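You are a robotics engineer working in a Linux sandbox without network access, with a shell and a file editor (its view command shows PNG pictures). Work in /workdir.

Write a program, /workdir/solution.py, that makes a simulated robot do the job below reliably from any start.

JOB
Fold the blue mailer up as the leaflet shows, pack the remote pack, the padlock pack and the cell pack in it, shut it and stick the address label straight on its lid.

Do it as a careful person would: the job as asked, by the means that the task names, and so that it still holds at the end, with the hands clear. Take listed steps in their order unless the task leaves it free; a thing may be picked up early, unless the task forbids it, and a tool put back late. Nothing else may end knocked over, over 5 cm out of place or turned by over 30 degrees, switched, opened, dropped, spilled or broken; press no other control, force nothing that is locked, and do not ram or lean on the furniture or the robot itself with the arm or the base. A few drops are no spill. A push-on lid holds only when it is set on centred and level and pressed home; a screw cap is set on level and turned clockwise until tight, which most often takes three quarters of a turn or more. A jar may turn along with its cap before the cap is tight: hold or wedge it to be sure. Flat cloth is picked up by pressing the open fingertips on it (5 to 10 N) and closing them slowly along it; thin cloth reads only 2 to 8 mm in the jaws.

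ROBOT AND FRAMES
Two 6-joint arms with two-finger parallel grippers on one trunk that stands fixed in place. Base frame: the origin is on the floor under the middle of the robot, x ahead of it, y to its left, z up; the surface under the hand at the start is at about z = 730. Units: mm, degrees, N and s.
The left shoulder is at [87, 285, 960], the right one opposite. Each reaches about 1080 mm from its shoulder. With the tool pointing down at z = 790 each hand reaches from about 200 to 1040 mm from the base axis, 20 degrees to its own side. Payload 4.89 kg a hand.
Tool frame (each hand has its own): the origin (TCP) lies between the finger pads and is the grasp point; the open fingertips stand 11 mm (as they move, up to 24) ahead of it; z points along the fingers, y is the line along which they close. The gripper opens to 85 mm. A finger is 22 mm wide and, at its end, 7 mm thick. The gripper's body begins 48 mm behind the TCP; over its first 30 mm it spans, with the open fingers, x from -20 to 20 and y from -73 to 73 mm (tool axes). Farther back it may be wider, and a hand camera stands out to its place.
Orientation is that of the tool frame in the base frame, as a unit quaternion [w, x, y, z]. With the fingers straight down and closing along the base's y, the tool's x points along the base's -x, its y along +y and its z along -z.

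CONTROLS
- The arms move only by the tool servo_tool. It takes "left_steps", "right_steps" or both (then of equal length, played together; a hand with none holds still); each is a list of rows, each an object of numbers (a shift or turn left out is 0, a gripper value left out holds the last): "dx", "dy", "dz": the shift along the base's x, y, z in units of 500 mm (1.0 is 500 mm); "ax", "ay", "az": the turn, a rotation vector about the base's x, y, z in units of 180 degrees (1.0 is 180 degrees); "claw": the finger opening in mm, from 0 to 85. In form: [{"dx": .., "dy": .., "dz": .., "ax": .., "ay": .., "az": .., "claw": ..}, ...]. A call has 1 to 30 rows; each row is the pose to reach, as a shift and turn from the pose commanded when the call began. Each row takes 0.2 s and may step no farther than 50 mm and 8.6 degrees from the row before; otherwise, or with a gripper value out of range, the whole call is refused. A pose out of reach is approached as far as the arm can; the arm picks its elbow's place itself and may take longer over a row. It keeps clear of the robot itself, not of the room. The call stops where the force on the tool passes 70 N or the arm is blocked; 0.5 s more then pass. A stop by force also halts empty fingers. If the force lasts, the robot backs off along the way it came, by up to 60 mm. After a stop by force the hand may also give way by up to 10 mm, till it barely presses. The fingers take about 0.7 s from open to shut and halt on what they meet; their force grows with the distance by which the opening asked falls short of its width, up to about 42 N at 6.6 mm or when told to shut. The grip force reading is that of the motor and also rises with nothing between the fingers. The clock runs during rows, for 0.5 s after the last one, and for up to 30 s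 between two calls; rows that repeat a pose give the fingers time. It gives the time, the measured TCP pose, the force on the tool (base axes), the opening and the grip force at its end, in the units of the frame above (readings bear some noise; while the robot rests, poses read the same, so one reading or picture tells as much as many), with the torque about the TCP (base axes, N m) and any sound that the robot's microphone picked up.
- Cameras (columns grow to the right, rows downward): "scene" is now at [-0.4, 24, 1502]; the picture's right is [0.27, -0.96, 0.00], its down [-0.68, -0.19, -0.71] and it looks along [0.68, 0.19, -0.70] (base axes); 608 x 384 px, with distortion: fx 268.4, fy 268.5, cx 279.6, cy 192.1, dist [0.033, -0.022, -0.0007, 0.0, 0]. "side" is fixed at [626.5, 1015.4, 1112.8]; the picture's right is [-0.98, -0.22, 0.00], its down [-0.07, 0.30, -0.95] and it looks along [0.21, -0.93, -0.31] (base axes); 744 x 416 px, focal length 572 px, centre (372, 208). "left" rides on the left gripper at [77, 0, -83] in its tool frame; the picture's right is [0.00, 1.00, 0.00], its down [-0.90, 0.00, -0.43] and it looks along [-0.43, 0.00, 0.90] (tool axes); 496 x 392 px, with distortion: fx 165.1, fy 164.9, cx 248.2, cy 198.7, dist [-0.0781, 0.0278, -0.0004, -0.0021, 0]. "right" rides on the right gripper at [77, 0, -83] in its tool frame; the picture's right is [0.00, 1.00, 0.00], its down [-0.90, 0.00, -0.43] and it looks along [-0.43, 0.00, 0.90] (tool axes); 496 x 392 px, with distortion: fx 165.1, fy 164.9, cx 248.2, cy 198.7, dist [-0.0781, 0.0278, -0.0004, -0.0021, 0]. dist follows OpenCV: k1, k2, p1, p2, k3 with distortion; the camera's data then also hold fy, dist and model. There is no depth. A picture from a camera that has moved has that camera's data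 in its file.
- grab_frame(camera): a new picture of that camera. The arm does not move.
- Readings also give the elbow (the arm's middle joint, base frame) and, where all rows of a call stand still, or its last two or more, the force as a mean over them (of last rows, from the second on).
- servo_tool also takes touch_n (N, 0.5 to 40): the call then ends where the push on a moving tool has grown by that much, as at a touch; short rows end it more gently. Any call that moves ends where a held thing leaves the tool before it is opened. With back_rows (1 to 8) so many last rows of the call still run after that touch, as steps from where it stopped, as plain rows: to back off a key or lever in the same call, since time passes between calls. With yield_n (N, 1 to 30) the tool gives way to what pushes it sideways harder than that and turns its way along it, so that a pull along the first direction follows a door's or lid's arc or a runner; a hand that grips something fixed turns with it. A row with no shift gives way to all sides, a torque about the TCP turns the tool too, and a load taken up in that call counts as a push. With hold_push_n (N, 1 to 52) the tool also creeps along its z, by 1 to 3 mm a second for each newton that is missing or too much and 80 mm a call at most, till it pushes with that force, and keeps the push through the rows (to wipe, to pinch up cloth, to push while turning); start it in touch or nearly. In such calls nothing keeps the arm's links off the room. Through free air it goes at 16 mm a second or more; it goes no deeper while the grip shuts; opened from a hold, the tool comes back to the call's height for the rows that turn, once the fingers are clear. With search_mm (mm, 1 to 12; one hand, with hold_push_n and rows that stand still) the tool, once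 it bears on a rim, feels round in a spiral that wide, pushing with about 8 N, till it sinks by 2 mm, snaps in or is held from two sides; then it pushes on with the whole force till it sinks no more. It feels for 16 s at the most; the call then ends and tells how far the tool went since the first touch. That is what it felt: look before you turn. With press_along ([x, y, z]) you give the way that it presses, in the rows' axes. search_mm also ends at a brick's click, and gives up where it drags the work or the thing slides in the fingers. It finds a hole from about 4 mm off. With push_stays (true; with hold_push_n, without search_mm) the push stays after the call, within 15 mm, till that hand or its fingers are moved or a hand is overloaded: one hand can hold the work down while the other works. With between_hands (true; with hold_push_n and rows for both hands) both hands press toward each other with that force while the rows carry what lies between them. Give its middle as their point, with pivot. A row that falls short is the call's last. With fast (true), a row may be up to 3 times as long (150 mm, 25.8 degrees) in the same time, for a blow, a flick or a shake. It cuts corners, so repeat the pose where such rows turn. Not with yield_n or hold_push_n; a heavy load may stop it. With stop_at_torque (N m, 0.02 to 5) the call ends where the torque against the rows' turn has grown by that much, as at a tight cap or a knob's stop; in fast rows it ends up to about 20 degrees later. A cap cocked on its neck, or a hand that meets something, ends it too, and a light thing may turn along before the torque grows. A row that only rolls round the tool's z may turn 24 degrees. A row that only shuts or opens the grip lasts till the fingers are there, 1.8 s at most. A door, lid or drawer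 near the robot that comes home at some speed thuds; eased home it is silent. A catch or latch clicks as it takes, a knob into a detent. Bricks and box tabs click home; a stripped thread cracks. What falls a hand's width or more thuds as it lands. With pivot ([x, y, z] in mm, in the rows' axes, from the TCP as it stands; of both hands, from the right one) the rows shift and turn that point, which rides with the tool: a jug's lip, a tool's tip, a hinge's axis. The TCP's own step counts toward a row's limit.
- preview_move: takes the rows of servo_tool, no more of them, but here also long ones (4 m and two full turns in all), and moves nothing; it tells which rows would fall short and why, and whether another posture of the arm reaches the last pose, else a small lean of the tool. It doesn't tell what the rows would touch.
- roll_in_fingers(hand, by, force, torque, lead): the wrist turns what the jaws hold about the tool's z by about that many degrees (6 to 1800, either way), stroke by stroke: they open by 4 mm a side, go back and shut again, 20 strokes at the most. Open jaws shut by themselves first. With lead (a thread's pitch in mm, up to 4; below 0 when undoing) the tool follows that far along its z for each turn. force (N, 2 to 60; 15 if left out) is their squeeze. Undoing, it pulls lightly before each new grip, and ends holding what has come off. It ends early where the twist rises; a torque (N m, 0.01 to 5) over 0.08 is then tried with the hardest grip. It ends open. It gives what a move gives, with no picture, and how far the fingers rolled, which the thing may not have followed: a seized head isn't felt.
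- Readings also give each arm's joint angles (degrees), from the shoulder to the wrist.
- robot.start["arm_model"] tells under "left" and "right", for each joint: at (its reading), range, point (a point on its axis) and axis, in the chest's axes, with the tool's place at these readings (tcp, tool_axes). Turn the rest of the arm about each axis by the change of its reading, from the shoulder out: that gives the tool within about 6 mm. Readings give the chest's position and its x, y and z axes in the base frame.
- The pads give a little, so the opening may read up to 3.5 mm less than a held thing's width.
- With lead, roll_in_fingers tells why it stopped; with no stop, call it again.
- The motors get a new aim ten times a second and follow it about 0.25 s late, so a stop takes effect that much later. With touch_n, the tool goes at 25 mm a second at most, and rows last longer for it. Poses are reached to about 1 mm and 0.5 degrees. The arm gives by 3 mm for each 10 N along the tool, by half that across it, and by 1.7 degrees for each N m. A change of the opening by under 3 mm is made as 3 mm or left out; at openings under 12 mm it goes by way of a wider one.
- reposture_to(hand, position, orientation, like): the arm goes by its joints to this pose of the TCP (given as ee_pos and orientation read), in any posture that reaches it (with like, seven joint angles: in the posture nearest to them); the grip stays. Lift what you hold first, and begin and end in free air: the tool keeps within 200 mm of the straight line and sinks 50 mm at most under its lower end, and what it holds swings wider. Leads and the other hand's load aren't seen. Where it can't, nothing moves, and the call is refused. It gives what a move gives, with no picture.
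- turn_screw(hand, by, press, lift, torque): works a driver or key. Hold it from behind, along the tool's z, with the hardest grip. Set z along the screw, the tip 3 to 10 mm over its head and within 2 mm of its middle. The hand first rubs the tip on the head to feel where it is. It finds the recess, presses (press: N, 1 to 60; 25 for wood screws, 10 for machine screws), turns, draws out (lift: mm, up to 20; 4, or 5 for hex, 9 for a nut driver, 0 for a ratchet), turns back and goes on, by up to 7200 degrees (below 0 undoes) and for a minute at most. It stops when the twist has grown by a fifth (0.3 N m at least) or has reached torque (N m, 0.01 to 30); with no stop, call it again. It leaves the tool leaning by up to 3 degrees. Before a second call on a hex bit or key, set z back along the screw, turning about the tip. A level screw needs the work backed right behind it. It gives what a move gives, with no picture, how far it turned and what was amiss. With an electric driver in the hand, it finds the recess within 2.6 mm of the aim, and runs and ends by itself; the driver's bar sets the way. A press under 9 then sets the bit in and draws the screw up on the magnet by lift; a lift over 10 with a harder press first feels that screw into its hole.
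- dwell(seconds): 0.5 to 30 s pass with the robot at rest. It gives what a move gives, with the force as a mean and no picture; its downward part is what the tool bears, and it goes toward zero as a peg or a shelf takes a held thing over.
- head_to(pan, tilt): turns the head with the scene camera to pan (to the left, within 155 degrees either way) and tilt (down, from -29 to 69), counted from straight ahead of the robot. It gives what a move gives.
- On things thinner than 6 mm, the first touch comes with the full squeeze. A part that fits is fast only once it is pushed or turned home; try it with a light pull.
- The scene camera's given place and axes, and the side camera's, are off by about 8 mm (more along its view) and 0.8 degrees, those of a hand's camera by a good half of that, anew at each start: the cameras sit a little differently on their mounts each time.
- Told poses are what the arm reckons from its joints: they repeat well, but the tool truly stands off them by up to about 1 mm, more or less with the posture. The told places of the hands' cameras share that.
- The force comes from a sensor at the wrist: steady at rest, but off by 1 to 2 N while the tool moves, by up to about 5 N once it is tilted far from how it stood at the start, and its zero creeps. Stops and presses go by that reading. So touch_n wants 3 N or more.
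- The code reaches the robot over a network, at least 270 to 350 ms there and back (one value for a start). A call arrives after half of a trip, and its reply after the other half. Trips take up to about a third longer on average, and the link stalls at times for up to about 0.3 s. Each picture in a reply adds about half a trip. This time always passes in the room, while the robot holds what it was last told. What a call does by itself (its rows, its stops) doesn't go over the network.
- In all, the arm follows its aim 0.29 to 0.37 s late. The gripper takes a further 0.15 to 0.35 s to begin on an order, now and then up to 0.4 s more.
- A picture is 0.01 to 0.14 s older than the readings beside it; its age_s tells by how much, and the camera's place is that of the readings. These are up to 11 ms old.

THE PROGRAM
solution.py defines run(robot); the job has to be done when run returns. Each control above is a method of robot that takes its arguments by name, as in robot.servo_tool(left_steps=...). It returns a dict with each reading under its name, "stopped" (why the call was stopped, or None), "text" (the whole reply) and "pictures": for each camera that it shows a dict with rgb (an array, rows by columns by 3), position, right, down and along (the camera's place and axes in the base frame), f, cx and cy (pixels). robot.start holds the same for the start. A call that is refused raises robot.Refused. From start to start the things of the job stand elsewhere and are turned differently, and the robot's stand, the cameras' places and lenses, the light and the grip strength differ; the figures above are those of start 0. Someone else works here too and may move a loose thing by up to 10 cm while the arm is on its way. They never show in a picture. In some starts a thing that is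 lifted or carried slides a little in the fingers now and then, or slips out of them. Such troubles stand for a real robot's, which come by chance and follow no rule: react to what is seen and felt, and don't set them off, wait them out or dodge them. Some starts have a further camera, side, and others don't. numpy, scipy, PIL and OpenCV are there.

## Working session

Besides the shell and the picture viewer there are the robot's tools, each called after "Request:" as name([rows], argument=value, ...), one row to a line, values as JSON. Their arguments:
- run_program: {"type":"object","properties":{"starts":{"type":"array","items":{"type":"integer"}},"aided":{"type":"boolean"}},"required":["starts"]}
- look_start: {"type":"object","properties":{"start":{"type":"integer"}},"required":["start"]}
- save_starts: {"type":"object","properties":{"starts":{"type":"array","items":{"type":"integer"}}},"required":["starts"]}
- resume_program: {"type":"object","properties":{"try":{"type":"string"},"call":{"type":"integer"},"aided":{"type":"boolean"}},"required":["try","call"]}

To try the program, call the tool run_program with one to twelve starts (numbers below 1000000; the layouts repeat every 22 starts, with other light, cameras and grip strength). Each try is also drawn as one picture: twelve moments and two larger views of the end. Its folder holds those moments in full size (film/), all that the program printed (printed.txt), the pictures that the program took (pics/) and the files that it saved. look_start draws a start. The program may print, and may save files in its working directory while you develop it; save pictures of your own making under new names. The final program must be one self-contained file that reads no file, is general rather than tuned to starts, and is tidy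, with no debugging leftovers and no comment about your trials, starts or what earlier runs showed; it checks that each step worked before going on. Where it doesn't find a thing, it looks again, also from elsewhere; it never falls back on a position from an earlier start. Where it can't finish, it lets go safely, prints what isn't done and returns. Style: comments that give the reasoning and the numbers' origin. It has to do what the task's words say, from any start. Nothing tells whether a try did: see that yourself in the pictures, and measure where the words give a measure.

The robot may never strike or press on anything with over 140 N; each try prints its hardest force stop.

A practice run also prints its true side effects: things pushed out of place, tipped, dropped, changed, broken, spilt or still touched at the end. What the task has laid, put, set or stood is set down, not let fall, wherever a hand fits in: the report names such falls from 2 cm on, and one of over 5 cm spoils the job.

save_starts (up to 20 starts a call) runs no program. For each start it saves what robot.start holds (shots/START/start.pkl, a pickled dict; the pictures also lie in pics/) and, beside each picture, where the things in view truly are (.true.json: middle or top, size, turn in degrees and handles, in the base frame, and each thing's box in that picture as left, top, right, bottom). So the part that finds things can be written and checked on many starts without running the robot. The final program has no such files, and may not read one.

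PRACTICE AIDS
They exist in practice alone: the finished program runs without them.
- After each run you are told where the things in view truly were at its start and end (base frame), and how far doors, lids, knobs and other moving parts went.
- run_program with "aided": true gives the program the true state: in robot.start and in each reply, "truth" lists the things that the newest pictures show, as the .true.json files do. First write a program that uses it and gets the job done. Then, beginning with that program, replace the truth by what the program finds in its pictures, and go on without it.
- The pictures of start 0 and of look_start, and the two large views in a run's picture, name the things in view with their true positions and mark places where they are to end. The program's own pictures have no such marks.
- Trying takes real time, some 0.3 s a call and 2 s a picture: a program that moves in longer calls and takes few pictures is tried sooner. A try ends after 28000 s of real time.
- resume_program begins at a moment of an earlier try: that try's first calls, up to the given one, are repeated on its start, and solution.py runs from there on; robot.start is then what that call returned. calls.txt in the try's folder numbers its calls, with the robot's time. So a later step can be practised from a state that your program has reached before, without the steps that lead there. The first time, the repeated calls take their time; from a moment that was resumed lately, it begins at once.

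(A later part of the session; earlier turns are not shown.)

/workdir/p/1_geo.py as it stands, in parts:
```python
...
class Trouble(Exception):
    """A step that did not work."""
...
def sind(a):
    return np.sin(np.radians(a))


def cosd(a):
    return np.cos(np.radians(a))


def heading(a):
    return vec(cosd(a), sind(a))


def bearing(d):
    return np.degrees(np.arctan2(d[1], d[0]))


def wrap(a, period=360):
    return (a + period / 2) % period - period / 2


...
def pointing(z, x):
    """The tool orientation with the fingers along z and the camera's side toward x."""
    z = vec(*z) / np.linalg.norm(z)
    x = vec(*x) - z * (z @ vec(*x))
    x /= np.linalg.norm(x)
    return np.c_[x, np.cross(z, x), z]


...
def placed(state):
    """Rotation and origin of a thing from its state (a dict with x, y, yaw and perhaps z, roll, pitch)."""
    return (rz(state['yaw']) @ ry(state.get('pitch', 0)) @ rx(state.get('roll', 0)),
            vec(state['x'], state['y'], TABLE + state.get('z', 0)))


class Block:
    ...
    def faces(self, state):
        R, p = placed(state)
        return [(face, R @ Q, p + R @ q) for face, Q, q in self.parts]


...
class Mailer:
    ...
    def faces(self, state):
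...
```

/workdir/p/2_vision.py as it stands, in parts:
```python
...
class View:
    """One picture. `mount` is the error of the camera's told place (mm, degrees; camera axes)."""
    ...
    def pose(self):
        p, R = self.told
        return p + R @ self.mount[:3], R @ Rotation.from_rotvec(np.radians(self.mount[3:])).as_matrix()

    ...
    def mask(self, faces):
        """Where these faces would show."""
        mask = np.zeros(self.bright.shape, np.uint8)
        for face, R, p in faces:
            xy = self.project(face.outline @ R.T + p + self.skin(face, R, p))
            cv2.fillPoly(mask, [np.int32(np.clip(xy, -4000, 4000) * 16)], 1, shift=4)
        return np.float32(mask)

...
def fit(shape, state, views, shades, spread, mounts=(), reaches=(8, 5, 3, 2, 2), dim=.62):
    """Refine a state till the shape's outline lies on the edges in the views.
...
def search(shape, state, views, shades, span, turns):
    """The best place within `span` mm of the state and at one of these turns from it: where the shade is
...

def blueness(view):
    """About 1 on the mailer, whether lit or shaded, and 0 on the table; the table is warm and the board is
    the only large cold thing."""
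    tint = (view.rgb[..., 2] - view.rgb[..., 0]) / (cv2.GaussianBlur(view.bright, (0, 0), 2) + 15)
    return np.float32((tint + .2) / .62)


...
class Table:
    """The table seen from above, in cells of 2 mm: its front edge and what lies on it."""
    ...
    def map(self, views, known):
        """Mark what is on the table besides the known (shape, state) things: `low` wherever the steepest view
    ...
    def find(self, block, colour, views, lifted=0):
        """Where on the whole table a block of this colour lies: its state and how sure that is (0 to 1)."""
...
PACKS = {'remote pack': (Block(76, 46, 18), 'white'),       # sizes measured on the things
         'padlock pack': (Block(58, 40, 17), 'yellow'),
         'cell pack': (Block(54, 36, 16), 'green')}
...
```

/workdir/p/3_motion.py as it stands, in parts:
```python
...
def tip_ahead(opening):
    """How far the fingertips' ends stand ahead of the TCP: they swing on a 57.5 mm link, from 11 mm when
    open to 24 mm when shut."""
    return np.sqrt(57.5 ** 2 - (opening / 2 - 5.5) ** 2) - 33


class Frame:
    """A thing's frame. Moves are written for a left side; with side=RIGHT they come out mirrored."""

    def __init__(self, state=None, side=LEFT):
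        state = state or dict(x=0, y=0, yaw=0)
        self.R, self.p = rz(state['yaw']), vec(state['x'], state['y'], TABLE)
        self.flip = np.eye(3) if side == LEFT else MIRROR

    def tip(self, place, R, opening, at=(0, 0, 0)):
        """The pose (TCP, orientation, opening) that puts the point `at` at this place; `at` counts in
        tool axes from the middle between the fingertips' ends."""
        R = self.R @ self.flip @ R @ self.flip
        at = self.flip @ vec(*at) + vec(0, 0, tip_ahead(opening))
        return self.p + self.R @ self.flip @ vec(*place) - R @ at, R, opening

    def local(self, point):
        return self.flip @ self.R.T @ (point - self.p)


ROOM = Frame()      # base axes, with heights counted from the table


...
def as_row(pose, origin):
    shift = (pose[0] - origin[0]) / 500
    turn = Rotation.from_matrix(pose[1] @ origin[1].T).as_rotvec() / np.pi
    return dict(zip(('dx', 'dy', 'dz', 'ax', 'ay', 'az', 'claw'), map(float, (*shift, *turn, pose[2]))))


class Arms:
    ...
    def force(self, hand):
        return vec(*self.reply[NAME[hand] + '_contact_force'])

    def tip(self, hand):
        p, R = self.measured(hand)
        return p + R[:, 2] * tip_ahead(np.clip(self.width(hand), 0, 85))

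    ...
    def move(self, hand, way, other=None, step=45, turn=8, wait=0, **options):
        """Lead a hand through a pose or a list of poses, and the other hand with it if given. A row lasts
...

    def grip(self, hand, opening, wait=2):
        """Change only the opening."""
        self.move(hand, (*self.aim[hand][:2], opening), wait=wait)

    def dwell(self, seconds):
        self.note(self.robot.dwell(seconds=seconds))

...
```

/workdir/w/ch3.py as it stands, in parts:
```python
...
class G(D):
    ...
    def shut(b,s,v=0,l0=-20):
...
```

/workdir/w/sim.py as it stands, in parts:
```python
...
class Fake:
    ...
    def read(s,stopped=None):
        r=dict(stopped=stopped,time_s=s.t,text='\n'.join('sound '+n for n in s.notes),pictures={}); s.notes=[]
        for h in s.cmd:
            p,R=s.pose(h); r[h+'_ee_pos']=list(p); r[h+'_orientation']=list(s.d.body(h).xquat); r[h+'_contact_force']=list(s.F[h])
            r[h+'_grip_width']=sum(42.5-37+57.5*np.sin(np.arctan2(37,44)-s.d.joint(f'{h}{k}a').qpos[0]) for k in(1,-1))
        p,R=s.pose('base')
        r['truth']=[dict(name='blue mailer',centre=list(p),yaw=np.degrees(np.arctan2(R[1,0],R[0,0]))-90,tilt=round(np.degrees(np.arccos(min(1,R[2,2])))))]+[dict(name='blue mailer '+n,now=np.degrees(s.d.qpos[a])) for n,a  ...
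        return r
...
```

```bash
cd /workdir; python - <<'E'
import re
s=open('p/3_motion.py').read()
s=s.replace('''    def __init__(self, state=None, side=LEFT):
        state = state or dict(x=0, y=0, yaw=0)
        self.R, self.p = rz(state['yaw']), vec(state['x'], state['y'], TABLE)
''','''    def __init__(self, state, side=LEFT):
        self.R, self.p = placed(state)
''')
s=s.replace('''    def local(self, point):
        return self.flip @ self.R.T @ (point - self.p)


ROOM = Frame()      # base axes, with heights counted from the table
''','''    def local(self, points):
        return (points - self.p) @ self.R @ self.flip

    def state(self, u, v, yaw=0):
        """The state of a thing that lies at this place in the frame."""
        x, y, _ = self.p + self.R @ self.flip @ vec(u, v, 0)
        return dict(x=x, y=y, yaw=bearing(self.R[:, 0]) + yaw)


ROOM = Frame(dict(x=0, y=0, yaw=0))     # base axes, with heights counted from the table


def apart(a, b):
    """How far two states differ, in mm at 100 mm from their middle."""
    return np.hypot(a['x'] - b['x'], a['y'] - b['y']) + 100 * abs(np.radians(wrap(a['yaw'] - b['yaw'])))


def sliding(a, b, n=6):
    """States along a straight slide from a to b, both included."""
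    return [{**a, **{k: a[k] + (b[k] - a[k]) * f for k in ('x', 'y', 'yaw')}} for f in np.linspace(0, 1, n)]


def span(first, last, pitch):
    """Even steps from first to last, both included, at most `pitch` apart."""
    return np.linspace(first, last, int(np.ceil(abs(last - first) / pitch)) + 1)


def hand_points(pose):
    """Points on the outside of a hand: fingers, their links, the body and the camera."""
    p, R, opening = pose
    half, ends = opening / 2, tip_ahead(opening)
    points = [(k * x, j * y, z) for k in (1, -1) for j in (1, -1) for x, y, z in (
        (11, half + 7, ends), (11, half + 7, ends - 18), (14, half + 31, ends - 37), (20, 73, -65), (35, 35, -120),
        (35, 35, -180))]
    points += [(x, y, -85) for x in (55, 80, 103) for y in (-21, 21)]
    return np.array(points) @ R.T + p
''')
s=s.replace('''    def grip(self, hand, opening, wait=2):''','''    def reaches(self, hand, poses):
        reply = self.robot.preview_move(**{NAME[hand] + '_steps': [as_row(pose, self.aim[hand]) for pose in poses]})
        return 'fall short' not in reply['text']

    def grip(self, hand, opening, wait=2):''')
open('p/3_motion.py','w').write(s)
s=open('p/2_vision.py').read()
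s=s.replace('span','radius')
s=s.replace('''def blueness(view):''','''def gauge(state, view, shade, crease, angles):
    """The state with that one of the crease's angles at which the mailer covers the most blue and the least
    else. The black grippers count for neither."""
    evidence = np.where(view.bright > 45, np.clip(shade, 0, 1) - .5, 0)
    tries = [{**state, crease: angle} for angle in angles]
    # Where blue shows against blue the picture tells nothing, and a pixel's worth per degree keeps the old angle.
    return max(tries, key=lambda t: (view.mask(MAILER.faces(t)) * evidence).sum() - .5 * abs(t[crease] - state[crease]))


def blueness(view):''')
open('p/2_vision.py','w').write(s)
E
cat > p/4_scene.py <<'E'


# ---------------------------------------------------------------- the scene

REST = {LEFT: ROOM.tip((620, 480, 260), DOWN, 85), RIGHT: ROOM.tip((600, -250, 260), DOWN, 85)}


def standby(frame):
    """A hand's place beside and above the mailer: clear of the raised lid, with all of it in view."""
    return frame.tip((15, 190, 215), rx(-35) @ ry(-8) @ DOWN, 85)


class Scene:
    """What is known of the table and the things on it, and the looks that keep it up to date."""

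    def __init__(self, arms):
        self.arms = arms
        self.table = self.box = self.home = None    # home: where the mailer is worked on
        self.packs = {}                             # the states of those that lie on the table

    def frame(self, side=LEFT):
        return Frame(self.box, side)

    def view_from(self, hand, pose):
        self.arms.move(hand, pose)
        return self.arms.view(hand)

    def survey(self):
        """Find the blank, the table's edge, the packs and all else that lies about."""
        arms = self.arms
        arms.move(RIGHT, REST[RIGHT])
        self.find_blank()
        # Seen with the hand turned three ways, the blank tells how each camera sits on its mount.
        blank = Frame({**self.box, 'yaw': 0})
        left = [self.view_from(LEFT, blank.tip((*(45 * heading(turn) + (30, 0)), height), rz(turn) @ DOWN, 85))
                for turn, height in ((-70, 230), (0, 160), (70, 230))]
        far_left = self.view_from(LEFT, ROOM.tip((780, 450, 260), ry(-15) @ DOWN, 85))
        arms.move(LEFT, REST[LEFT])
        right = [self.view_from(RIGHT, ROOM.tip(place, rx(12) @ rz(turn) @ DOWN, 85))
                 for place, turn in (((760, 40, 220), 70), ((780, 20, 200), 0), ((760, 40, 220), -70))]
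        views, free = left + right, dict(x=20, y=20, yaw=10)
        shades = [blueness(view) for view in views]
        self.box, _ = fit(MAILER, self.box, views, shades, free, reaches=(12, 8))
        self.box, share = fit(MAILER, self.box, views, shades, free, [arms.mounts['left'], arms.mounts['right']],
                              reaches=(8, 5, 4, 3, 2, 2))
        if share < .7:
            raise Trouble('the pictures of the blank disagree')
        views += [far_left] + self.views_of_packs()
        self.table = Table(views, self.box)
        for name in PACKS:
            self.find_pack(name, views)
        self.table.map(views, [(MAILER, self.box)] + [(PACKS[name][0], state) for name, state in self.packs.items()])

    def find_blank(self):
        arms = self.arms
        views = [View(camera, arms.robot.start['pictures'][camera], arms.mounts[camera]) for camera in ('scene', 'left')]
        for x, y in ((760, 230), (760, 230), (760, 0), (760, 430)):      # what both hands reach, then beside it
            views = views or [self.view_from(LEFT, ROOM.tip((x - 60, y, 300), DOWN, 85))]
            state, contrast = search(MAILER, dict(x=x, y=y, yaw=0), views, [blueness(view) for view in views], 200,
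                                     range(-48, 49, 6))
            if contrast > .45 and (self.box is None or len(views) == 1):
                self.box = state
                return
            views = None
        raise Trouble('the blue mailer was not found')

    def views_of_packs(self, shift=0):
        """The right hand's views of the far and the near part of the table beside the mailer."""
        return [self.view_from(RIGHT, ROOM.tip((x, y + shift, 230), lean @ DOWN, 85))
                for x, y, lean in ((890, -40, ry(-15) @ rx(10)), (730, -190, np.eye(3)))]

    def find_pack(self, name, views=None):
        """Search the whole table for a pack, in these views or new ones, then from elsewhere."""
        for shift in (0, -80, 40):
            state, sure = self.table.find(*PACKS[name], views or self.views_of_packs(shift))
            if sure > .5:
                self.packs[name] = state
                return
            views = None
        raise Trouble(f'the {name} was not found')

    def look(self, hand, *loose):
        """Measure the mailer's place, and the angles of the creases named, from the hand's stand-by pose."""
        for radius in (0, 130, 130):
            view = self.view_from(hand, standby(self.frame(hand)))
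            shade, state = blueness(view), self.box
            if radius:
                state, _ = search(MAILER, state, [view], [shade], radius, range(-36, 37, 6))
            state, share = self.measure(state, view, shade, loose)
            if share > .5:
                moved, self.box = apart(state, self.box), state
                if moved < 40:      # else the hand goes to its new stand-by pose and looks again
                    return
        raise Trouble('the mailer does not look as it should')

    @staticmethod
    def measure(state, view, shade, loose):
        for reaches in ((8, 5, 3), (4, 3, 2, 2)):
            for crease in loose:
                state = gauge(state, view, shade, crease, state[crease] + np.arange(-60, 61, 4))
            state, share = fit(MAILER, state, [view], [shade], {**dict(x=10, y=10, yaw=5), **dict.fromkeys(loose, 6)},
                               reaches=reaches)
        return state, share
E
cat > p/5_fold.py <<'E'


# ---------------------------------------------------------------- folding
# Creased board springs back to a little over half of the angle that it was bent to, so whatever has to stay
# up is either bent well past upright or held. One hand holds the light mailer while the other folds.
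# Poses are written for a hand that works from the left; a mirrored frame makes them the right hand's.

ACROSS = rz(-90) @ DOWN     # fingers down and closing along u, the camera on the hand's own side
PINCH = 42                  # from the front crease to the ends of the fingers that hold the front wall
FORK = 26                   # the flattest that the left wrist gets the fingers near the table's edge


def front_grip(frame, angle, opening=0, r=PINCH):
    """Fingers astride the front wall, which stands at this angle; the hand leans away from the other one."""
    return frame.tip((-HALF_U - r * cosd(angle), 35, BOARD / 2 + r * sind(angle)),
                     ry(angle - 90) @ rx(-25) @ ACROSS, opening)


def wall_grip(frame, opening=0, z=32, v=90.1):
    """Fingers astride a finished side wall, leaning away from the lid."""
    return frame.tip((-5, v, z), ry(-15) @ DOWN, opening)


def beside(frame, place, lean, opening=0, y=0, u=0):
    """Fingers closing across a side wall and leaning outward; the point y of their ends is at place (v, w)."""
    return frame.tip((u, *place), rx(-lean) @ DOWN, opening, (0, y, 0))


def under_side(frame, angle, r=112, u=0):
    """The shut fingers' upper edge under the unrolled side wall, r from its crease."""
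    return beside(frame, (HALF_V, 1) + r * heading(angle) + BOARD / 2 * heading(angle - 90), 50, y=-7, u=u)


def behind_back(frame, angle, r, v, slope=None):
    """The shut fingers' side against the outside of the back wall or of the lid above it."""
    slope = slope or np.interp(angle, [60, 100, 140], [22, 35, 48])
    forward, roll = np.interp(angle, [40, 85, 105, 140], [.12, -.2, -.2, .05]), np.interp(angle, [95, 140], [0, 50])
    R = pointing((forward, -cosd(slope), -sind(slope)), (-cosd(roll), 0, sind(roll)))
    out = vec(sind(angle), 0, -cosd(angle))
    gap = BOARD / 2 + 11 * abs(R[:, 0] @ out) + 7 * abs(R[:, 1] @ out)
    return frame.tip(vec(HALF_U + r * cosd(angle), v, BOARD / 2 + r * sind(angle)) + gap * out, R, 0)


def pressing(state, side, z):
    """The fingertips' edge on a flat side wall."""
    return Frame(state, side).tip((0, 110, z), rx(-35) @ rz(90) @ DOWN, 40, (-11, 0, 0))


def fork(frame, u, z, opening):
    return frame.tip((u, 35, z), ry(FORK - 90) @ rx(-25) @ ACROSS, opening)


class Folding:
    """The leaflet's steps 2 to 7."""

    def __init__(self, scene):
        self.scene, self.arms = scene, scene.arms
        self.held = None        # the mailer's state when the holding hand took it

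    def holding(self, hand, **lifted):
        return Frame({**self.held, **lifted}, hand)

    def expect(self, crease, low, high):
        if not low <= self.scene.box[crease] <= high:
            what = crease if isinstance(crease, str) else f'{NAME[crease[1]]} {crease[0]}'
            raise Trouble(f'the {what} panel stands at {self.scene.box[crease]:.0f} degrees')

    def check_grip(self, hand, thickness):
        if not -2.5 < self.arms.width(hand) - thickness < 4:
            raise Trouble(f'the {NAME[hand]} hand does not hold the mailer')

    # ---- holding

    def drag_to_edge(self):
        """Slide the flat blank under both hands till its front wall overhangs the table's edge."""
        arms, scene = self.arms, self.scene
        goal = scene.table.frame.state(78, scene.table.frame.local(placed(scene.home)[1])[1])
        for _ in range(5):
            scene.look(LEFT)
            if apart(scene.box, goal) < 14 and scene.table.frame.local(scene.frame().p)[0] < 82:
                return

            def both(states, z, **options):
                arms.move(LEFT, *[[pressing(state, side, z) for state in states] for side in (LEFT, RIGHT)], **options)
            arms.move(RIGHT, standby(scene.frame(RIGHT)))
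            both([scene.box], 60)
            both([scene.box], 9)
            both([scene.box], -4, step=4, wait=1)       # 7 mm into the board: the arms give, with about 10 N
            both(sliding(scene.box, goal), -4, step=10, turn=3, wait=1)
            both([goal], 60)
            arms.move(RIGHT, standby(Frame(goal, RIGHT)))
            scene.box = goal
        raise Trouble('the blank does not slide to the edge')

    def fork_front(self):
        """Take the flat front wall by its overhang, raising it to the fingers' slope as they shut."""
        arms, frame = self.arms, self.scene.frame()
        u = -HALF_U - PINCH * cosd(FORK)
        arms.move(LEFT, [fork(frame, *p, 50) for p in ((-135, 90), (-132, 24), (-120, 12), (u, 3))])
        arms.move(LEFT, [fork(frame, u, 3, opening) for opening in (35, 18)], wait=2)
        arms.move(LEFT, [fork(frame, u, 12, 18), front_grip(frame, FORK, 18), front_grip(frame, FORK)], wait=3)
        self.taken(LEFT, BOARD, lambda f: front_grip(f, FORK))
        self.scene.box['front'] = FORK

    def take_front(self):
        """Take the creased front wall as it stands, and hold it upright."""
        arms, frame, angle = self.arms, self.scene.frame(), self.scene.box['front']
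        arms.move(LEFT, [front_grip(frame, angle, 30, r) for r in (110, 75, PINCH)])
        arms.move(LEFT, front_grip(frame, angle), wait=3)
        self.taken(LEFT, BOARD, lambda f: front_grip(f, angle))
        self.turn_front(90)

    def turn_front(self, angle):
        self.arms.move(LEFT, [front_grip(self.holding(LEFT), a) for a in span(self.scene.box['front'], angle, 7)])
        self.scene.box['front'] = angle

    def leave_front(self):
        frame, angle = self.holding(LEFT), self.scene.box['front']
        self.arms.move(LEFT, front_grip(frame, angle, 30), wait=2)
        self.arms.move(LEFT, [front_grip(frame, angle, 30, r) for r in (75, 110)] + [standby(frame)])

    def take_wall(self):
        arms, frame = self.arms, self.scene.frame(RIGHT)
        arms.move(RIGHT, [wall_grip(frame, 36, 110, 140), wall_grip(frame, 36, 92), wall_grip(frame, 36)])
        arms.move(RIGHT, wall_grip(frame), wait=3)
        self.check_grip(RIGHT, STRIP + BOARD)

    def leave_wall(self, frame):
        self.arms.move(RIGHT, wall_grip(frame, 36), wait=2)
        self.arms.move(RIGHT, [wall_grip(frame, 36, 92), wall_grip(frame, 36, 130, 150), standby(frame)])

    def taken(self, hand, thickness, grip):
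        """Check a new grip, and bring the mailer back to its place with it."""
        scene = self.scene
        self.check_grip(hand, thickness)
        if apart(scene.box, scene.home) > 8:
            self.arms.move(hand, [grip(Frame(state, hand)) for state in sliding(scene.box, scene.home)], step=12, turn=3)
            scene.box.update(scene.home)
        self.held = dict(scene.box)

    # ---- front and back

    def raise_back(self):
        """Crease the back wall, then bend it so far that it stays nearly upright by itself."""
        arms, scene = self.arms, self.scene
        self.drag_to_edge()
        self.fork_front()
        self.swing_bottom()
        scene.look(RIGHT, 'back', 'lid')
        self.expect('back', 25, 75)
        self.overbend_back()
        scene.look(RIGHT, 'back', 'lid')
        self.expect('back', 65, 100)

    def swing_bottom(self):
        """No finger gets under the flat lid. So the right hand pins the lid and the left swings all the rest
        up about the back crease; laid down again, the lid stands off the table."""
        arms, left, right = self.arms, self.holding(LEFT), self.holding(RIGHT)

        def pin(u, v, z):
            return right.tip((u, v, z), pointing((.08, -sind(52), -cosd(52)), (0, 0, 1)), 0, (-11, 0, 0))

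        def swung(angle):
            r = 2 * HALF_U + 2 * sind(min(angle, 90))
            wall = angle + np.interp(angle, [0, 70], [FORK, 0])
            u, w = vec(HALF_U, BOARD / 2) + (r * heading(angle) + PINCH * heading(wall)) * (-1, 1)
            return left.tip((u, 35, w), ry(wall - 90) @ rx(-25) @ ACROSS, 0)
        arms.move(RIGHT, [pin(100, 110, 90), pin(140, 68, 25), pin(140, 68, 8)])
        arms.move(RIGHT, pin(140, 68, 0), step=4, wait=1)
        arms.move(LEFT, [swung(a) for a in span(0, 102, 7)], step=25, wait=1)
        arms.move(LEFT, [swung(a) for a in span(102, 45, 7)], step=25)
        arms.move(RIGHT, [pin(135, 80, 20), pin(135, 185, 50), pin(120, 200, 90)])
        arms.move(LEFT, [swung(a) for a in span(45, 0, 7)], step=25)
        self.check_grip(LEFT, BOARD)
        scene = self.scene
        scene.box.update(back=40, lid=0)

    def overbend_back(self):
        """At about 143 degrees the wall's flat ears meet the side walls; from there it springs back to 82."""
        arms, frame = self.arms, self.scene.frame(RIGHT)
        first = self.scene.box['back'] - 10

        def push(angle):        # first on the lid, which is easier to get under, then on the wall itself
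            return behind_back(frame, angle, np.interp(angle, [80, 105], [110, 50]), np.interp(angle, [80, 105], [104, 68]))
        arms.move(RIGHT, [behind_back(frame, first + 15, 110, 200), behind_back(frame, first, 110, 165), push(first)])
        arms.move(RIGHT, [push(a) for a in span(first, 105, 5)], step=20)
        arms.move(RIGHT, [push(a) for a in span(105, 136, 5)], step=12)
        for angle in range(138, 150, 2):
            arms.move(RIGHT, push(angle))
            if np.linalg.norm(arms.force(RIGHT)) > 8:       # the crease alone takes 4 N
                break
        arms.dwell(3)       # held bent, board creeps
        arms.move(RIGHT, [push(a) for a in span(angle, 105, 7)] + [behind_back(frame, a, 50, 68, 35) for a in (100, 90, 80, 68)]
                  + [behind_back(frame, 68, 55, 175, 35)])
        self.scene.box['back'] = 80

    def raise_front(self):
        """Crease the front wall and take it anew: the first grip shifts as it bends the flat wall."""
        self.turn_front(98)
        self.turn_front(54)
        self.leave_front()
        self.scene.look(RIGHT, 'front', 'back')
        self.expect('front', 35, 75)

    def right_back(self):
        """The crease's friction holds the back wall anywhere from 70 to 82 degrees; leave it at the most, or its
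        ear is in the way of the side wall's strip."""
        frame = self.scene.frame(RIGHT)

        def push(angle, v=104):
            return behind_back(frame, angle, 110, v)
        self.arms.move(RIGHT, [push(73, 200), push(48, 170), push(48)])
        self.arms.move(RIGHT, [push(a) for a in span(48, 96, 6)], step=20)
        self.arms.move(RIGHT, [push(a) for a in span(92, 74, 2)] + [push(64), push(64, 170), push(85, 200)], step=25)

    # ---- sides

    def fold_ear(self, side, end):
        """Lead an ear round its crease to 170 degrees, from where it springs back to square."""
        arms, frame = self.arms, self.scene.frame(side)
        leaning = end == BACK and side == RIGHT     # that wall is still loose, and yields to a push high up
        wall, height, a, b, over = (84, 14, 37, 30, 4) if leaning else (89.5, 30, 34, 28, 2)
        up, inward = vec(end * cosd(wall), 0, sind(wall)), vec(-end * sind(wall), 0, cosd(wall))
        R = pointing(-cosd(35) * (vec(0, cosd(15), 0) + sind(15) * inward) - sind(35) * up, (-1, 0, 0))

        def at(out, ahead, lift=0):
            return frame.tip(vec(end * HALF_U, EAR_V + out, BOARD / 2 + lift) + height * up + ahead * inward, R, 0)
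        arms.move(side, [at(85, -35, 25), at(a, -32)])
        arms.move(side, [at(a + 2, -15)] + [at(a * cosd(t) + 2, b * sind(t)) for t in range(0, 151, 15)]
                  + [at(4 - a, 15 - over)], step=11, wait=1)
        arms.move(side, [at(4 - a, b), at(-10, b + 8), at(40, b + 8), at(70, b + 8, 25)], step=30)
        self.scene.box['front ear' if end == FRONT else 'back ear', side] = 90

    def lift_side(self, side, raised, lowered, u):
        """The holder raises this side off the table, the fingers go under it, and they lead it upright."""
        arms, frame = self.arms, self.scene.frame(side)

        def at(v, z):
            return beside(frame, (v, z), 50, y=-7, u=u)
        arms.move(side, [at(200, 130), at(250, 85), at(245, 26)], raised, step=30)
        arms.move(side, at(203, 26))
        arms.move(side, under_side(frame, 14, u=u), lowered, step=15, wait=1)
        arms.move(side, [under_side(frame, a, u=u * (90 - a) / 70) for a in span(20, 90, 5)], step=12, wait=1)

    def roll_side(self, side):
        """With the side wall upright against the ears, one finger backs it and the other leads the inner wall
        over and down, till a squeeze at the foot brings its tab to the slot."""
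        arms, frame = self.arms, self.scene.frame(side)

        def inner(bend):        # where a finger bears on the inner wall; the strip's crease takes the first of the bend
            return (vec(HALF_V, 64.5) + STRIP * heading(90 + min(.85 * bend, 95)) + 45 * heading(90 + bend)
                    + BOARD / 2 * heading(bend))

        def astride(bend, z):
            d = inner(bend) - (HALF_V + BOARD / 2, z)
            width = np.linalg.norm(d)
            return beside(frame, inner(bend), 180 - bearing(d) % 360, width, -width / 2)
        arms.move(side, [beside(frame, inner(0), 52, w, -w / 2 - 7) for w in (10, 20, 30, 40, 50, 60, 68)], wait=1)
        arms.move(side, [beside(frame, inner(bend), 52, 68, -34 - 7 * (bend < 40)) for bend in range(10, 51, 10)], step=10)
        arms.move(side, astride(60, 42), wait=1)
        arms.move(side, [astride(*p) for p in ((70, 43), (80, 43), (90, 43), (100, 42), (110, 40), (120, 37), (135, 33))],
                  step=6, turn=5, wait=1)
        arms.move(side, beside(frame, (78, 9), 0, 34), step=8, wait=1)
        for opening in (26, 18, 10, 0):
            arms.move(side, beside(frame, (95 - max(opening, STRIP + BOARD) / 2, 9), 0, opening), wait=2)
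        arms.dwell(2)
        arms.move(side, beside(frame, (90.1, 9), 0, 30), wait=2)
        arms.move(side, beside(frame, (90.1, 85), 0, 30))
        self.scene.box.update({('outer', side): 90, ('strip', side): 88, ('inner', side): 92})

    def press_side(self, side, depths):
        """Press on the strip, which drives the tab into its slot, till it clicks. The wall's top is at 66 mm
        and the arm gives 0.3 mm per newton, so 60 mm is a light press and 51 mm is one of 28 N."""
        arms, frame, clicks = self.arms, self.scene.frame(side), self.arms.clicks
        arms.move(side, [beside(frame, (88, z), 0) for z in (90, 72)], wait=3)
        for z in depths:
            arms.move(side, beside(frame, (88, z), 0), step=4, wait=1)
            if arms.clicks > clicks:
                break
        arms.move(side, beside(frame, (88, 90), 0))

    def fold_right(self):
        arms, scene = self.arms, self.scene
        self.take_front()
        scene.look(RIGHT, 'back')
        self.fold_ear(RIGHT, FRONT)
        self.fold_ear(RIGHT, BACK)
        scene.look(RIGHT, 'back')

        # Lifted by its front wall, the mailer hangs level only with that wall at the crease's resting angle.
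        def carried(angle, z):
            return front_grip(self.holding(LEFT, z=z, roll=-z / 7), angle)
        self.lift_side(RIGHT, [carried(70, 8), carried(50, 22), carried(42, 34)],
                       [carried(50, 12), carried(60, 0), carried(75, 0), carried(90, 0)], -15)
        frame = scene.frame(RIGHT)
        arms.move(RIGHT, [under_side(frame, a) for a in span(80, 30, 10)] + [under_side(frame, 28, 150)], step=25)
        scene.box.update({('outer', RIGHT): 40, 'back': 72})
        self.check_grip(LEFT, BOARD)
        scene.look(RIGHT, 'back', ('outer', RIGHT))
        self.right_back()
        frame, clicks = scene.frame(RIGHT), arms.clicks
        arms.move(RIGHT, [under_side(frame, 35, 165), under_side(frame, 22, 150), under_side(frame, 22)])
        arms.move(RIGHT, [under_side(frame, a) for a in span(30, 90, 5)], step=12, wait=1)
        self.roll_side(RIGHT)
        if arms.clicks == clicks:
            self.press_side(RIGHT, (60, 57, 54, 51))
        self.right_back()
        self.press_side(RIGHT, (59,))
        scene.box['back'] = 89
        scene.look(RIGHT, 'back', ('outer', RIGHT))
        if arms.clicks == clicks:
            raise Trouble('the right wall did not click home')

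    def fold_left(self):
        arms, scene = self.arms, self.scene
        self.take_wall()
        self.leave_front()
        self.held = dict(scene.box)
        scene.look(LEFT, 'front', 'back')
        self.fold_ear(LEFT, BACK)
        self.fold_ear(LEFT, FRONT)
        scene.look(LEFT, 'front', 'back')

        def rolled(angle):      # about the right wall's foot
            return wall_grip(self.holding(RIGHT, z=HALF_V * sind(angle), roll=angle))
        clicks = arms.clicks
        self.lift_side(LEFT, [rolled(0), rolled(5), rolled(10)], [rolled(5), rolled(0)], 0)
        self.roll_side(LEFT)
        self.press_side(LEFT, (60,) if arms.clicks > clicks else (60, 57, 54, 51))
        scene.look(LEFT, 'back', ('outer', LEFT))
        if arms.clicks == clicks:
            raise Trouble('the left wall did not click home')
        self.leave_wall(self.holding(RIGHT))

    # ---- lid

    def fold_tuck(self):
        """Bend the tuck to 132 degrees, from where it springs back to about 75. The lid is leant back meanwhile,
        as the forearm would meet the table with the fingers any flatter than 80 degrees from the vertical."""
        arms, frame = self.arms, self.scene.frame()

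        def grip(tuck, lid, r=28, opening=0):
            place = (vec(HALF_U, 25, WALL + BOARD / 2) + LID * vec(-sind(lid), 0, cosd(lid))
                     + r * vec(-sind(lid + tuck), 0, cosd(lid + tuck)))
            return frame.tip(place, ry(-lid - tuck) @ rx(-30) @ ACROSS, opening)
        arms.move(LEFT, [frame.tip((15, 140, 290), rx(-30) @ ACROSS, 50), grip(0, 0, 95, 50), grip(0, 0, 28, 50)])
        arms.move(LEFT, grip(0, 0), wait=3)
        self.check_grip(LEFT, BOARD)
        arms.move(LEFT, [grip(t, np.interp(t, [55, 132], [0, -52])) for t in span(0, 132, 7)], wait=1)
        arms.dwell(3)
        arms.move(LEFT, [grip(*p) for p in np.linspace((132, -52), (80, -17), 8)])
        arms.move(LEFT, grip(80, -17, 28, 40), wait=2)
        arms.move(LEFT, grip(80, -17, 95, 40))
        self.scene.box.update(tuck=75, lid=-19)

    def fold_wing(self, side):
        """Lead a wing round with one finger and squeeze it toward the lid with both, to about 150 degrees. It
        springs back to just under square; a wing past square would be in the tuck's way."""
        arms, frame = self.arms, self.scene.frame(side)
        lid = ry(-(self.scene.box['lid'] + 90 - self.scene.box['back'] * 0 - 90 + 2))
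        R = lid @ pointing((0, -cosd(28), -sind(28)), (0, 0, 1))

        def at(out, ahead, opening=60, back=0, lift=0):     # the front finger's corner, from the wing's crease
            return frame.tip(vec(HALF_U, WING_V, WALL + BOARD / 2) + lid @ vec(-ahead, out, 62 + lift), R, opening,
                             (11, opening / 2 + back, 0))
        arms.move(side, [at(110, 40, lift=50), at(90, -30, back=7, lift=30), at(85, -30, back=7), at(36, -22, back=7)])
        arms.move(side, [at(37 * cosd(a) + 1.5 * sind(a), 36 * sind(a) + 14 * sind(2 * a), back=7 * (a < 85))
                         for a in range(0, 91, 15)] + [at(-8, 34), at(-18, 30), at(-28, 28)], step=8)
        arms.move(side, [at(-30, opening - 2, opening) for opening in (34, 26, 20)], step=8, wait=14)
        arms.move(side, [at(-28, opening / 2 + 5, opening) for opening in (34, 56)], wait=2)
        arms.move(side, [at(-5, 34), at(70, 34), at(90, 34, lift=60)], step=30)
        self.scene.box['wing', side] = 86

    def fold_flaps(self):
        scene = self.scene
        scene.look(RIGHT, 'lid')
        self.take_wall()
        self.taken(RIGHT, STRIP + BOARD, wall_grip)
        wall = self.holding(RIGHT)
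        self.fold_tuck()
        scene.look(LEFT, 'lid', 'tuck')
        self.fold_wing(LEFT)
        scene.look(LEFT, 'lid', ('wing', LEFT))
        self.held = dict(scene.box)
        frame = scene.frame()
        self.arms.move(LEFT, [frame.tip((-90, 110, 150), rx(-25) @ ACROSS, 30)]
                       + [front_grip(frame, 90, 30, r) for r in (80, PINCH)])
        self.arms.move(LEFT, front_grip(frame, 90), wait=3)
        self.leave_wall(wall)
        self.fold_wing(RIGHT)
        scene.look(RIGHT, 'lid', ('wing', RIGHT))
        self.leave_front()

    def shut_lid(self):
        """One hand shuts the lid: the rear finger drives the lid, the front one keeps the tuck bent past square
        till its edge is behind the front wall, and the push down on the tuck keeps the mailer in place."""
        arms, scene = self.arms, self.scene
        scene.look(LEFT, 'lid', 'tuck')
        frame, first = scene.frame(), scene.box['lid'] - 2
        hinge = vec(HALF_U, WALL + BOARD / 2)

        def on_lid(lid, short):     # (u, w) on the lid's outside, so far short of the tuck's crease
            return hinge + (LID - short) * heading(90 + lid) + BOARD / 2 * heading(lid)

        def finger(place, tilt, opening, which):
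            return frame.tip((place[0], 0, place[1]), ry(-tilt) @ ACROSS, opening, (0, which * opening / 2, 0))

        def on_tuck(lid, tuck, r, tilt=0, opening=None, lift=0):
            place = hinge + LID * heading(90 + lid) + r * heading(90 + lid + tuck) + BOARD / 2 * heading(lid + tuck)
            opening = opening or min(55, (on_lid(lid, 0) - place) @ heading(lid) / cosd(lid - tilt))
            return finger(place + (0, lift), tilt, opening, FRONT)

        def spanning(lid, place):
            d = on_lid(lid, 32) - place
            return finger(place, bearing(d), np.linalg.norm(d), FRONT)
        arms.move(LEFT, [frame.tip((-20, 60, 260), ACROSS, 55)] + [on_tuck(first, 80, 24, 0, 55, z) for z in (40, 10)])
        arms.move(LEFT, [on_tuck(first + 2, 86, 24, 0, 55, 2), on_tuck(first + 6, 94, 25, 0, 55, 1),
                         on_tuck(first + 12, 98, 26, 0, 55)], step=6, wait=1)
        arms.move(LEFT, [on_tuck(lid, 100, 28, 0, 50) for lid in span(first + 15, 20, 5)], step=10, wait=1)
        arms.move(LEFT, [on_tuck(lid, np.interp(lid, [20, 48], [100, 114]), np.interp(lid, [20, 48], [28, 38]),
                                 np.interp(lid, [25, 60], [0, 22])) for lid in range(25, 51, 5)], step=10, wait=1)
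        arms.move(LEFT, [spanning(lid, (u, w)) for lid, u, w in ((55, -39, 79), (60, -40, 75), (65, -42, 73),
                                                                 (69, -44, 72), (73, -46, 71), (77, -49, 70))], step=6, wait=1)
        arms.move(LEFT, [finger(on_lid(77, 32), 15, opening, BACK) for opening in (45, 60)], wait=1)
        arms.move(LEFT, [finger(on_lid(lid, 30), np.interp(lid, [77, 86], [15, 0]), 60, BACK) for lid in (80, 84, 88, 93)],
                  step=8, wait=2)
        arms.move(LEFT, finger(on_lid(90, 30) + (0, 60), 0, 60, BACK))
        scene.box.update({'lid': 91, 'tuck': 89, ('wing', LEFT): 90, ('wing', RIGHT): 90})
        scene.look(LEFT, 'lid')
        self.expect('lid', 84, 100)
E
python - <<'E'
s=open('/workdir/p/5_fold.py').read()
s=s.replace("lid = ry(-(self.scene.box['lid'] + 90 - self.scene.box['back'] * 0 - 90 + 2))","lid = ry(-self.scene.box['lid'] - 1)")
s=s.replace("""        scene = self.scene
        scene.box.update(back=40, lid=0)""","""        self.scene.box.update(back=40, lid=0)""")
open('/workdir/p/5_fold.py','w').write(s)
E
```

```text
(no output)
```

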